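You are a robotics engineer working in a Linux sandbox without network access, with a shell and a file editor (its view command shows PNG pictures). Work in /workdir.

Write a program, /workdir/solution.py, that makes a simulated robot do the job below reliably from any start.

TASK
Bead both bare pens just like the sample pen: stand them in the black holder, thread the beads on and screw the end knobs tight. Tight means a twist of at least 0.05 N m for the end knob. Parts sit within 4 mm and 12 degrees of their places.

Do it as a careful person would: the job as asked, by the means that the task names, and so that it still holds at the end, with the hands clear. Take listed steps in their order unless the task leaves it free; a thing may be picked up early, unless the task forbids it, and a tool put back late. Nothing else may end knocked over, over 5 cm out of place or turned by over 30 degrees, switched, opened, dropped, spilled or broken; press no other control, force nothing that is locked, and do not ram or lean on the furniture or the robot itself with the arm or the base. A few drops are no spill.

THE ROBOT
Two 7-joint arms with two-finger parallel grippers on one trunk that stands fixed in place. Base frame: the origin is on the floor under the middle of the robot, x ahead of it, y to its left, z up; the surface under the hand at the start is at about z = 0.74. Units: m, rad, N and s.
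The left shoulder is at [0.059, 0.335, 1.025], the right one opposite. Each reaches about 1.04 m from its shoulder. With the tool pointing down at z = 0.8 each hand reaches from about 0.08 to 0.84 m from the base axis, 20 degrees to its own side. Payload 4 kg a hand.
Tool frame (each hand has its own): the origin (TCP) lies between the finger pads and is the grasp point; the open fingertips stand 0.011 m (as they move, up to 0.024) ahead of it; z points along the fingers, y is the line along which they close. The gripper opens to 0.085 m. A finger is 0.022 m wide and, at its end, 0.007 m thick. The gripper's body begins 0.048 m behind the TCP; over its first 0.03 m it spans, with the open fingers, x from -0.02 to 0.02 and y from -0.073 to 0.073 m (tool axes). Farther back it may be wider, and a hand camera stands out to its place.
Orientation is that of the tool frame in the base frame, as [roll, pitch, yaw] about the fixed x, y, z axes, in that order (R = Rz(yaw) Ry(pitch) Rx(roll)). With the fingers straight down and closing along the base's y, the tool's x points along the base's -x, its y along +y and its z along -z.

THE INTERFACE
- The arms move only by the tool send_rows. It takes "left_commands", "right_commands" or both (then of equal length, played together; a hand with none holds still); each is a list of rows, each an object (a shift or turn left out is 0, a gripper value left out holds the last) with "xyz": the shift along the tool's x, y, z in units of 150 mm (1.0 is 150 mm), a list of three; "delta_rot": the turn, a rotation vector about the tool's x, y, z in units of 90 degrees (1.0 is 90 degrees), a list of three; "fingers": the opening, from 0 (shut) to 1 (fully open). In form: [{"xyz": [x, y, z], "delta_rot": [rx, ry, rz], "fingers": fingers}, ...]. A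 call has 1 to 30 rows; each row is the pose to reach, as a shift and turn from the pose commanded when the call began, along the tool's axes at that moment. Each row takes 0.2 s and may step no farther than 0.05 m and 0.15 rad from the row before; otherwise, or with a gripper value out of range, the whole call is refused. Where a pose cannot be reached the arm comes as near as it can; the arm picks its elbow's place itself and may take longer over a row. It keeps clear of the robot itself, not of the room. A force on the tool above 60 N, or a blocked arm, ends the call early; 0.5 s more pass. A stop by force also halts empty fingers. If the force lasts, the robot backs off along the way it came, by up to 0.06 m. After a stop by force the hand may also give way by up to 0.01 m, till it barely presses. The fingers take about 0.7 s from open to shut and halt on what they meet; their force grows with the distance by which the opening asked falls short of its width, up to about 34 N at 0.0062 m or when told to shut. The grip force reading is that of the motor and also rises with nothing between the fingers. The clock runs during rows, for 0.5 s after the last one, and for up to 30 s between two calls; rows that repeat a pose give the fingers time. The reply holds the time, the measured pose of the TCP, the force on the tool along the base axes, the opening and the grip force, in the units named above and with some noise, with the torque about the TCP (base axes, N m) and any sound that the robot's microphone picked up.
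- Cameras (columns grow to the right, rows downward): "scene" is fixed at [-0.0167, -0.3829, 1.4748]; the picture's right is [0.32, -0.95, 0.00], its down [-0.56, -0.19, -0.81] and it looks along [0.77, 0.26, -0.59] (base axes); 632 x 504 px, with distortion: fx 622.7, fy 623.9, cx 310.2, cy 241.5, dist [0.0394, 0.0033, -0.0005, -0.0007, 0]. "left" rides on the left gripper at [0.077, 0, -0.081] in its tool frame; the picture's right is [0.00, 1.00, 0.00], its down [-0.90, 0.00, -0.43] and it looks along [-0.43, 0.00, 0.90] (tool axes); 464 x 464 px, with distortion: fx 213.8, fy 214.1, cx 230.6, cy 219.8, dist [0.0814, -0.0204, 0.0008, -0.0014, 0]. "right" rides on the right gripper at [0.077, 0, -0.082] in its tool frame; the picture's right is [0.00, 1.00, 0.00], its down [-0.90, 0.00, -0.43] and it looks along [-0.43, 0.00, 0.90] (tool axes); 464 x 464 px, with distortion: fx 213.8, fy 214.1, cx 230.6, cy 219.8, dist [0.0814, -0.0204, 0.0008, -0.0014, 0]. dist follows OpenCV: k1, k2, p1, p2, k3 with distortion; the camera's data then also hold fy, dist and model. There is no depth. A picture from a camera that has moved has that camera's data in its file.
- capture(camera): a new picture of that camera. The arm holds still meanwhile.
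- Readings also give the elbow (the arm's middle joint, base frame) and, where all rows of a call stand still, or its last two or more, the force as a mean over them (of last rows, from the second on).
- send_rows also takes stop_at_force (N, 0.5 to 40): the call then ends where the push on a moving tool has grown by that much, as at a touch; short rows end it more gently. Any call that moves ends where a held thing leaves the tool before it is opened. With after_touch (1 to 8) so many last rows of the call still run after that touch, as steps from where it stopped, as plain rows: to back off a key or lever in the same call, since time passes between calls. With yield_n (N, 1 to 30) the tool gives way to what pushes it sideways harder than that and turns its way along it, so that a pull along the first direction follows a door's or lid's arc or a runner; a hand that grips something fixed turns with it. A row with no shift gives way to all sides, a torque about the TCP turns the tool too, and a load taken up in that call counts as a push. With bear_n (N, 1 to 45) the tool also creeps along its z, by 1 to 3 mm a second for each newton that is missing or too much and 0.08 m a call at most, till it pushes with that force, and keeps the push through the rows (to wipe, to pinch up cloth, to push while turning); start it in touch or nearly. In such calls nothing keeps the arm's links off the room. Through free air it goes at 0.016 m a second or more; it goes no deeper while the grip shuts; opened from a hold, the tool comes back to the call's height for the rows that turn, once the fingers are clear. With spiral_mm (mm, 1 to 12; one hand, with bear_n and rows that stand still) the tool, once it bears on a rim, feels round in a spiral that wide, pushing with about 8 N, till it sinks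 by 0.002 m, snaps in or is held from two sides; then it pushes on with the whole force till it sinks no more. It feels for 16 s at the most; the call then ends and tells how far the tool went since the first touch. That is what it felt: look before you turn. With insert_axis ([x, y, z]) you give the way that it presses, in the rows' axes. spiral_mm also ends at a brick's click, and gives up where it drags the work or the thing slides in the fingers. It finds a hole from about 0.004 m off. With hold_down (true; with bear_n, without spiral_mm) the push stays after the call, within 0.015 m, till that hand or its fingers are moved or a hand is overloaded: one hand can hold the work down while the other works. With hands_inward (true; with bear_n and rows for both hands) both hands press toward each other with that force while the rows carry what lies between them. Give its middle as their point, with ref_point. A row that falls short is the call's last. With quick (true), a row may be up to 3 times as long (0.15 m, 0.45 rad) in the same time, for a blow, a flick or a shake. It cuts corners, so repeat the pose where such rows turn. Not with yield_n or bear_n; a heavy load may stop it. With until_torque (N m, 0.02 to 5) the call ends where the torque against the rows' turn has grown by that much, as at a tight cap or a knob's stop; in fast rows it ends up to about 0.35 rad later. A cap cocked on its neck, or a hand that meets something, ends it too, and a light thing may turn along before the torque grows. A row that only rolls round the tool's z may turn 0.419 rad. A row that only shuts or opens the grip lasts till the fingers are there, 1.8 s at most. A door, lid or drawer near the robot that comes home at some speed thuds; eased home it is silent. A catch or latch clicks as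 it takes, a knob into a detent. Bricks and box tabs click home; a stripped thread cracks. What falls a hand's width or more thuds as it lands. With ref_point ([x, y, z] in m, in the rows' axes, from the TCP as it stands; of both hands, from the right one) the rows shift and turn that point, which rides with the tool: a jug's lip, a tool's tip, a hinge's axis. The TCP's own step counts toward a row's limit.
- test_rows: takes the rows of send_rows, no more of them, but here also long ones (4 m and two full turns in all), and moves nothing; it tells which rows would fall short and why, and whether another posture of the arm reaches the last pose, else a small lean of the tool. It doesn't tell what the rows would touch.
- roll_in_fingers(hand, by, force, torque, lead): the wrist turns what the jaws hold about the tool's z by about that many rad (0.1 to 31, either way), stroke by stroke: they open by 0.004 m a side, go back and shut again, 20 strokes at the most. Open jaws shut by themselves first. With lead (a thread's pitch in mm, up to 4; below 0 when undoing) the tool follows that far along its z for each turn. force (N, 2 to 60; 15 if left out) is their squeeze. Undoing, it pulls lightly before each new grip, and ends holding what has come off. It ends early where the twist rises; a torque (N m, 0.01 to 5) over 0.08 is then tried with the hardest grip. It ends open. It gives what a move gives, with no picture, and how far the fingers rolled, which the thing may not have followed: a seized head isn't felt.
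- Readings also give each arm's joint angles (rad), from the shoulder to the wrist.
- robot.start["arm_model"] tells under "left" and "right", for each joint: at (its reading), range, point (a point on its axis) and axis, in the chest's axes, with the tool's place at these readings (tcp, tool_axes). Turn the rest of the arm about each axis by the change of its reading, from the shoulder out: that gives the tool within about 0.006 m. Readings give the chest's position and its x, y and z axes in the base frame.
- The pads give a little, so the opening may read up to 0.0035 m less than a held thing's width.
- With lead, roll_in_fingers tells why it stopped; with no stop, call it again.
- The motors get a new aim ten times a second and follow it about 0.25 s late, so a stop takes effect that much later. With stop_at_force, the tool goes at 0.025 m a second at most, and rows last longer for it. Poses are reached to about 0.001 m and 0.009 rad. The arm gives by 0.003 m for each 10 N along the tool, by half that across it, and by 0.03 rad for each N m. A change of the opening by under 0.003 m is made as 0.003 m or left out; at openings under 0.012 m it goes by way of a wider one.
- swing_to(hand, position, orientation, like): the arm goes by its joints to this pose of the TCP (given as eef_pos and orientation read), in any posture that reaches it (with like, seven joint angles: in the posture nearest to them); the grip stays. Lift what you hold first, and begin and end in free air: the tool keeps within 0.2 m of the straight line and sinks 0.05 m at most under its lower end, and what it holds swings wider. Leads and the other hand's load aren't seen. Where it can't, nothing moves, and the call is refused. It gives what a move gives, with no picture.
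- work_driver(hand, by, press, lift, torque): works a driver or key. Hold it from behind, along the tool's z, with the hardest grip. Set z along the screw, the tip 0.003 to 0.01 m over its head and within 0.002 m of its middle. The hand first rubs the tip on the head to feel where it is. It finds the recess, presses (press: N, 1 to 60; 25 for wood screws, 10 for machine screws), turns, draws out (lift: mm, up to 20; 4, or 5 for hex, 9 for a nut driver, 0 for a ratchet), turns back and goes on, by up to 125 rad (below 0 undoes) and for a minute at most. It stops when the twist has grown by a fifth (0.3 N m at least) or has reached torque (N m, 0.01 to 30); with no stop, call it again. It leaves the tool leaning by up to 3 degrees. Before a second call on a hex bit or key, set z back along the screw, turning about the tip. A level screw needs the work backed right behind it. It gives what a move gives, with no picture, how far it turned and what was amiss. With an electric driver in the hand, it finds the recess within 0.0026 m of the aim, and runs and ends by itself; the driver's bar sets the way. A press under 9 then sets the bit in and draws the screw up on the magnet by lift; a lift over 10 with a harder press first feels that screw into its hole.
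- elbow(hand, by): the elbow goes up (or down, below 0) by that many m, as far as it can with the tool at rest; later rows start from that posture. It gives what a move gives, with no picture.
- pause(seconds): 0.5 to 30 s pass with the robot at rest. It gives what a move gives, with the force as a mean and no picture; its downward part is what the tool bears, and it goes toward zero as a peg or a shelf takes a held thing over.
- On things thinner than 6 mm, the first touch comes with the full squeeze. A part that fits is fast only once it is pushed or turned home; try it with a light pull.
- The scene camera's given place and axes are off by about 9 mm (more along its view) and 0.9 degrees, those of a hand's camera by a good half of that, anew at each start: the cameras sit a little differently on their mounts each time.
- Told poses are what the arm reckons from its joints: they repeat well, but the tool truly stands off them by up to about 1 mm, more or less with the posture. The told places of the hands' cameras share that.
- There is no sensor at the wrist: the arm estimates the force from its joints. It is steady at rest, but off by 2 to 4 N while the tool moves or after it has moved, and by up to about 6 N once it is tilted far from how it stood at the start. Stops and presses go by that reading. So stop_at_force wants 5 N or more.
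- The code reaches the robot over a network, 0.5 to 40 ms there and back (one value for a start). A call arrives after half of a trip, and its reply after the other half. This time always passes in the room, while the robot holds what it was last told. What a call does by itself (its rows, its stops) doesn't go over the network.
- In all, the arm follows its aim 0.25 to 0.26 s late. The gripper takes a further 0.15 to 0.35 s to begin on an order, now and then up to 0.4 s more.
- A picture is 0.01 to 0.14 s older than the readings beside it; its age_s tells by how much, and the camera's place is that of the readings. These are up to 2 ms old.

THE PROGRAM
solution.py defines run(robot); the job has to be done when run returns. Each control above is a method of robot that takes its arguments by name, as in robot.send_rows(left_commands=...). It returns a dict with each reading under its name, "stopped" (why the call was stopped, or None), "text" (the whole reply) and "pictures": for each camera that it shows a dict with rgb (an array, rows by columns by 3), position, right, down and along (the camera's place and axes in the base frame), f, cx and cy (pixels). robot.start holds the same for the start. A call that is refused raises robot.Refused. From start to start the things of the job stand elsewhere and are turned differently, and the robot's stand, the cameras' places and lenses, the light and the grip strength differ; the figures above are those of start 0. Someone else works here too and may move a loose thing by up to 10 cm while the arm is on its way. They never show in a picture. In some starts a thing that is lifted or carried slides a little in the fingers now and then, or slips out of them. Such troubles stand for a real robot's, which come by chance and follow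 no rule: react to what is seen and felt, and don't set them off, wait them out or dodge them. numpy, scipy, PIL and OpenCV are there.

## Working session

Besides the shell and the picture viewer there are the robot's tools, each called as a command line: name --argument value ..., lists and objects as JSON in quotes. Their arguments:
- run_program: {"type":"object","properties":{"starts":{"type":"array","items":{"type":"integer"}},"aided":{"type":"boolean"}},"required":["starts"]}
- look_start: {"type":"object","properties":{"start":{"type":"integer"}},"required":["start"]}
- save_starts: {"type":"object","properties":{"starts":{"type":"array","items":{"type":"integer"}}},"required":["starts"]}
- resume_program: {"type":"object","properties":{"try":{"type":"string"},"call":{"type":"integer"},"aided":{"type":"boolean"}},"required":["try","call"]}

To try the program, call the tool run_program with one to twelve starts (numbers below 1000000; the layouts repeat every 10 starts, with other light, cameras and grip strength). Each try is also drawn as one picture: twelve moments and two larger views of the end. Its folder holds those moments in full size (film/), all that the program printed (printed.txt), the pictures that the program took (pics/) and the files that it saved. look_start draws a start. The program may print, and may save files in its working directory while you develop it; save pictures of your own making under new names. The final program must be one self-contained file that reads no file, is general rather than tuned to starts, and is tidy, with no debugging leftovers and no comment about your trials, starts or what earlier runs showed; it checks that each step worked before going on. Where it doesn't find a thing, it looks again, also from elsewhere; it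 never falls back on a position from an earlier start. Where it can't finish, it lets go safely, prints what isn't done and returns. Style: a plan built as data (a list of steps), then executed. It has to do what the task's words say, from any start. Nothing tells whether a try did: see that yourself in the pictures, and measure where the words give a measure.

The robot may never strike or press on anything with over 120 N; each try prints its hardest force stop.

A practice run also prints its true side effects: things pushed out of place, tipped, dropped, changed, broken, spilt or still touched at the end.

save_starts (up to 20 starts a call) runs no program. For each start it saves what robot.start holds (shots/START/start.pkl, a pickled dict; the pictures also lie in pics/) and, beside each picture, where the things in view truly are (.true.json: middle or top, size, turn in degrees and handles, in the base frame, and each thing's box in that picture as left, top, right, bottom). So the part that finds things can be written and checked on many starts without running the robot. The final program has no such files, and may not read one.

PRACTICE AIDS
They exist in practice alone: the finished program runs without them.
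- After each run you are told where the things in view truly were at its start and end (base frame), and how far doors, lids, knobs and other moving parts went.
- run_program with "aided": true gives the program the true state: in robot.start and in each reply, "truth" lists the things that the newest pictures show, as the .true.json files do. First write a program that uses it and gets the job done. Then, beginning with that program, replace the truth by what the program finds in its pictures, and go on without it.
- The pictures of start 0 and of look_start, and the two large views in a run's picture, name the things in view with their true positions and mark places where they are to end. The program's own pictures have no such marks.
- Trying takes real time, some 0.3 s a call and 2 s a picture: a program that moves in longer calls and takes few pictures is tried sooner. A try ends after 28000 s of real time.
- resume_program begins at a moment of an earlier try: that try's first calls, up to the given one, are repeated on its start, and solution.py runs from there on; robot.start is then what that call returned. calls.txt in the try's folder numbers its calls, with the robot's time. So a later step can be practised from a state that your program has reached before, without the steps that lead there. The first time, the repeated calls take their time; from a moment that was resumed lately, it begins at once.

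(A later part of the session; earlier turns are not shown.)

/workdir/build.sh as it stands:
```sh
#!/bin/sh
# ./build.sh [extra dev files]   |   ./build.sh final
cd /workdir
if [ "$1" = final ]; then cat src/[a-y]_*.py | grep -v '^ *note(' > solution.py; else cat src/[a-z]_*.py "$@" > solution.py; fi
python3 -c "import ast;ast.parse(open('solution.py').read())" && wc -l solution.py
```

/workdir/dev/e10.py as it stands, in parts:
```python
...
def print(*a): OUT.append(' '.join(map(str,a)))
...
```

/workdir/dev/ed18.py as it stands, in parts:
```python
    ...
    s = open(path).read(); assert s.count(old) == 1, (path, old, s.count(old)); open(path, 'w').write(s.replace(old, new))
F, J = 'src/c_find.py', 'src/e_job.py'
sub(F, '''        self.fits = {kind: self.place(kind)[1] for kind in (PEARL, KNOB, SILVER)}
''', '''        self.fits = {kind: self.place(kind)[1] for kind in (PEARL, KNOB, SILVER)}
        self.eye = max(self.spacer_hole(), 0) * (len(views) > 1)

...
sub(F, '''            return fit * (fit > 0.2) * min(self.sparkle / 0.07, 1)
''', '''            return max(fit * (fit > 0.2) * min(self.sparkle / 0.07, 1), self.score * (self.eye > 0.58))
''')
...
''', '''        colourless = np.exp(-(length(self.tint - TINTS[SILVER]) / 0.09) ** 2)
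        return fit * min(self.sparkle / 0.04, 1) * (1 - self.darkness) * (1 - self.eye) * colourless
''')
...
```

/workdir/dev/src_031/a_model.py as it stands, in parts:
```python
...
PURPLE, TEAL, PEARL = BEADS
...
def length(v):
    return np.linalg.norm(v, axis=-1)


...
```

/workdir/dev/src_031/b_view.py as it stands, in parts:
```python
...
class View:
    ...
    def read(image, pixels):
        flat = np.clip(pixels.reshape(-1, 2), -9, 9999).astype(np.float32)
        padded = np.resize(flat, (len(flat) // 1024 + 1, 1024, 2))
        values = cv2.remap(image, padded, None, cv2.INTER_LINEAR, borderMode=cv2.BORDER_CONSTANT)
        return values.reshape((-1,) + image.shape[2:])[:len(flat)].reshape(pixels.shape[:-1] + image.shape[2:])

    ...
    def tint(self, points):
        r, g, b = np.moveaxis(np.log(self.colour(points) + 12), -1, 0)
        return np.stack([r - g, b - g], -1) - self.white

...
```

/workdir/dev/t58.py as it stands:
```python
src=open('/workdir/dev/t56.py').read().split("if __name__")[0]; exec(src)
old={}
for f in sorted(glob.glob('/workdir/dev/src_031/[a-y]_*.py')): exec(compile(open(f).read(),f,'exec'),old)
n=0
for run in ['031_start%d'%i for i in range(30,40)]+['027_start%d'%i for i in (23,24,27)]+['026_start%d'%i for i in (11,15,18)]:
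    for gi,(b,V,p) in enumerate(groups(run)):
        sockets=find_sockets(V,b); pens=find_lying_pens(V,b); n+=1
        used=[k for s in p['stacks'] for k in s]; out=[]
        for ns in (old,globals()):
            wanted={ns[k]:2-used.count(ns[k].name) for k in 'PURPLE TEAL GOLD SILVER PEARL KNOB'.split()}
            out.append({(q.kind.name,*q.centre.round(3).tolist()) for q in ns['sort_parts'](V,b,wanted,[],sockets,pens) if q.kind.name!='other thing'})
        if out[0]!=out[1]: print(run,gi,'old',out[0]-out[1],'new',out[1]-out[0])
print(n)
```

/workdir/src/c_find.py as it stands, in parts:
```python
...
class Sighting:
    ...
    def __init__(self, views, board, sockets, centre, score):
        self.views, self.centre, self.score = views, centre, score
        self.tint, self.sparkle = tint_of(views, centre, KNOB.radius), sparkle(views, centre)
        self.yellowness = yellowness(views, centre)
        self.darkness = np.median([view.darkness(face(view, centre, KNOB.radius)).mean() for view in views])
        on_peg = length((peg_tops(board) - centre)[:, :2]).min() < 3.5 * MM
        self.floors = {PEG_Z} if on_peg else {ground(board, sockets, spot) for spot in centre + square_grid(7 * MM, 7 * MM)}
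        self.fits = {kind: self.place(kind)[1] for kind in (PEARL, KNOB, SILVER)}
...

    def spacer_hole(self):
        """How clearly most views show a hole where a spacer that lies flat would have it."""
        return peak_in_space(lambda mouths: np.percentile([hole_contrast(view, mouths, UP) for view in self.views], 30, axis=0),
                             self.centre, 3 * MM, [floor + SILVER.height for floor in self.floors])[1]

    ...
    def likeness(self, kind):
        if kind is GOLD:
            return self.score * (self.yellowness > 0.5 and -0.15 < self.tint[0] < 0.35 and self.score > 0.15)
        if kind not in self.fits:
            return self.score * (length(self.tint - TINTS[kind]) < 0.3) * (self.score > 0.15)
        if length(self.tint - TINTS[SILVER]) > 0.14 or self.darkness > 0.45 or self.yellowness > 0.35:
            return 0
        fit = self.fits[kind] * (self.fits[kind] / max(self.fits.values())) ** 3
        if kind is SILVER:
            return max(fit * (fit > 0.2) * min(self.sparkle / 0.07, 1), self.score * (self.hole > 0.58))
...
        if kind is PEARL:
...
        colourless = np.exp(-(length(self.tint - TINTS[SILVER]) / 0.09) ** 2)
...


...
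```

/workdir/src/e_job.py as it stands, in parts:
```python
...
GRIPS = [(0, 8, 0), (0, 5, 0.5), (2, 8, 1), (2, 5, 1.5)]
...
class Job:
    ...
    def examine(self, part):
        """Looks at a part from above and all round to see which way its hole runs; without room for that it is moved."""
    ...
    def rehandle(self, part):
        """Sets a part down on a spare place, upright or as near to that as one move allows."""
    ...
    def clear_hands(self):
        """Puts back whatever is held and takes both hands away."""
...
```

```bash
cd /workdir && python3 - <<'EOF'
def sub(path, old, new):
    s = open(path).read(); assert s.count(old) == 1, (path, old, s.count(old)); open(path, 'w').write(s.replace(old, new))
F='src/c_find.py'
sub(F,"self.eye = max(self.spacer_hole(), 0) * (len(views) > 1)","self.hole = self.spacer_hole() * (len(views) > 1)")
sub(F,"self.score * (self.eye > 0.58))","self.score * (self.hole > 0.58))")
sub(F,"        if kind is PEARL:\n            return fit * np.clip(-self.tint[1] / 0.04, 0.3, 1) * (1 - self.darkness) ** 4\n",
 "        pierced = np.clip(self.hole - 0.15, 0, 1)\n        if kind is PEARL:\n            return fit * np.clip(-self.tint[1] / 0.04, 0.3, 1) * (1 - self.darkness) ** 4 * (1 + 2 * pierced)\n")
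sub(F,"* (1 - self.eye) * colourless","* (1 - pierced) * colourless")
EOF
timeout 500 python3 -u dev/t58.py 2>&1 | tail -12; sed -n 1,3p runs/031_start33/calls.txt | cut -c1-160; grep -n "STEP" runs/031_start33/notes.txt | head -5; awk '$0 ~ /capture/' runs/031_start33/calls.txt | sed -n 17,24p | cut -c1-120; sed -n 38,50p runs/031_start33/calls.txt | cut -c1-100
```

```text
031_start33 1 old {('end knob', 0.72, 0.074, 0.756)} new {('silver spacer', 0.72, 0.075, 0.752), ('end knob', 0.534, -0.225, 0.756)}
031_start33 2 old {('end knob', 0.72, 0.074, 0.756), ('pearl bead', 0.507, 0.076, 0.748), ('end knob', 0.535, -0.226, 0.756)} new {('end knob', 0.664, -0.085, 0.756), ('end knob', 0.508, 0.077, 0.748), ('silver spacer', 0.721, 0.075, 0.752), ('pearl bead', 0.535, -0.225, 0.756)}
031_start33 3 old {('end knob', 0.72, 0.074, 0.756), ('pearl bead', 0.507, 0.076, 0.748), ('end knob', 0.535, -0.227, 0.756)} new {('end knob', 0.664, -0.085, 0.756), ('end knob', 0.508, 0.077, 0.748), ('silver spacer', 0.72, 0.075, 0.752), ('pearl bead', 0.535, -0.225, 0.756)}
39
1 0.0 s capture
2 0.1 s capture
3 7.0 s send_rows
1:   0.0 #0 STEP find the board and the parts
4:  55.5 #20 STEP read the sample pen
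6:  73.5 #22 STEP see that the holder stands firm
7:  85.7 #25 STEP stand pen 1 in the holder
14: 124.1 #33 STEP stand pen 2 in the holder
35 47.2 s capture
37 49.0 s capture
39 51.2 s capture
41 53.4 s capture
44 72.1 s capture
46 73.5 s capture
49 81.0 s capture
51 83.0 s capture
38 51.2 s send_rows
39 51.2 s capture
40 53.4 s send_rows
41 53.4 s capture
42 55.5 s send_rows
43 72.1 s send_rows
44 72.1 s capture
45 73.5 s send_rows
46 73.5 s capture
47 78.1 s send_rows
48 81.0 s send_rows
49 81.0 s capture
50 83.0 s send_rows
```

```bash
cd /workdir && python3 dev/mkresume.py 031_start33 22 0 0 '_test(job)' && cat >> dev/x3.py <<'EOF'
def _test(job):
    normal = list(GRIPS)
    def near(x, y): return min(job.parts, key=lambda p: length(p.centre[:2] - [x, y]))
    def go(part, grips, look=True):
        GRIPS[:] = grips
        try:
            if look: job.examine(part)
            job.rehandle(part); new = job.parts[-1]
            print(part.kind.name, grips[0], "from", part.centre.round(3), "to", new.centre.round(3)); return new
        except Trouble as t:
            print(part.kind.name, "TROUBLE", t); job.clear_hands()
    shallow = [(4.6, 3.5, 0)]
    go(near(.664, -.084), shallow)
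    go(near(.507, .077), shallow)
    go(near(.68, -.293), shallow)
    s = go(near(.711, .247), normal, False)
    if s: go(s, shallow, False)
    go(near(.544, .285), [(0, 3.5, 0)])
EOF
./build.sh dev/x3.py
```

```text
2380 solution.py
```

resume_program --try "031_start33" --call 46

```text
start 33: the program ran to its end; ended at 300 s after 118 calls; force stops 0; side effects: none; picture: runs/032_start33/film.png
truly, at the start (base frame, m): pen holder middle [0.754, 0.043, 0.77], turned 74.0 degrees; bare pen middle [0.586, 0.025, 0.772], turned -3.0 degrees; purple rhinestone bead middle [0.631, 0.203, 0.761], turned -169.0 degrees; silver spacer middle [0.711, 0.247, 0.761], turned 177.0 degrees; pearl bead middle [0.535, -0.223, 0.756], turned 64.0 degrees; gold spacer middle [0.592, 0.155, 0.761], turned 177.0 degrees; teal rhinestone bead middle [0.68, -0.293, 0.748], turned -161.0 degrees; bare pen middle [0.641, 0.022, 0.772], turned -3.0 degrees; purple rhinestone bead middle [0.544, 0.285, 0.748], turned 78.0 degrees; silver spacer middle [0.689, -0.209, 0.761], turned 177.0 degrees; pearl bead middle [0.661, 0.176, 0.762], turned -9.0 degrees; gold spacer middle [0.632, -0.206, 0.761], turned 177.0 degrees; teal rhinestone bead middle [0.709, 0.198, 0.765], turned 177.0 degrees; end knob middle [0.664, -0.084, 0.756], turned 13.0 degrees; end knob middle [0.507, 0.077, 0.748], turned -89.0 degrees; pink rhinestone bead middle [0.654, 0.25, 0.765], turned 177.0 degrees
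truly, at the end (base frame, m): pen holder middle [0.754, 0.043, 0.77], turned 74.0 degrees; bare pen middle [0.586, 0.025, 0.772], turned -3.0 degrees; purple rhinestone bead middle [0.631, 0.202, 0.761], turned -169.0 degrees; silver spacer middle [0.665, -0.134, 0.757], turned 151.0 degrees; pearl bead middle [0.535, -0.223, 0.756], turned 64.0 degrees; gold spacer middle [0.592, 0.154, 0.761], turned 177.0 degrees; teal rhinestone bead middle [0.608, -0.132, 0.761], turned -142.0 degrees; bare pen middle [0.641, 0.022, 0.772], turned -3.0 degrees; purple rhinestone bead middle [0.605, -0.18, 0.761], turned 107.0 degrees; silver spacer middle [0.689, -0.209, 0.761], turned 177.0 degrees; pearl bead middle [0.661, 0.175, 0.762], turned -9.0 degrees; gold spacer middle [0.632, -0.206, 0.761], turned 177.0 degrees; teal rhinestone bead middle [0.709, 0.197, 0.765], turned 177.0 degrees; end knob middle [0.615, -0.001, 0.761], turned -42.0 degrees; end knob middle [0.682, 0.222, 0.761], turned -75.0 degrees; bead peg plate middle [0.634, -0.157, 0.755], turned -93.0 degrees
end knob (4.6, 3.5, 0) from [ 0.67 -0.09  0.76] to [ 0.61 -0.    0.76]
end knob (4.6, 3.5, 0) from [0.51 0.08 0.75] to [0.68 0.22 0.76]
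teal bead (4.6, 3.5, 0) from [ 0.68 -0.29  0.75] to [ 0.61 -0.13  0.76]
silver spacer (0, 8, 0) from [0.71 0.24 0.76] to [ 0.66 -0.14  0.76]
silver spacer (4.6, 3.5, 0) from [ 0.66 -0.14  0.76] to [ 0.66 -0.14  0.76]
purple bead (0, 3.5, 0) from [0.54 0.28 0.75] to [ 0.6  -0.18  0.76]
Both pens stand in the holder, beaded like the sample, with their end knobs tight.
real 156
```

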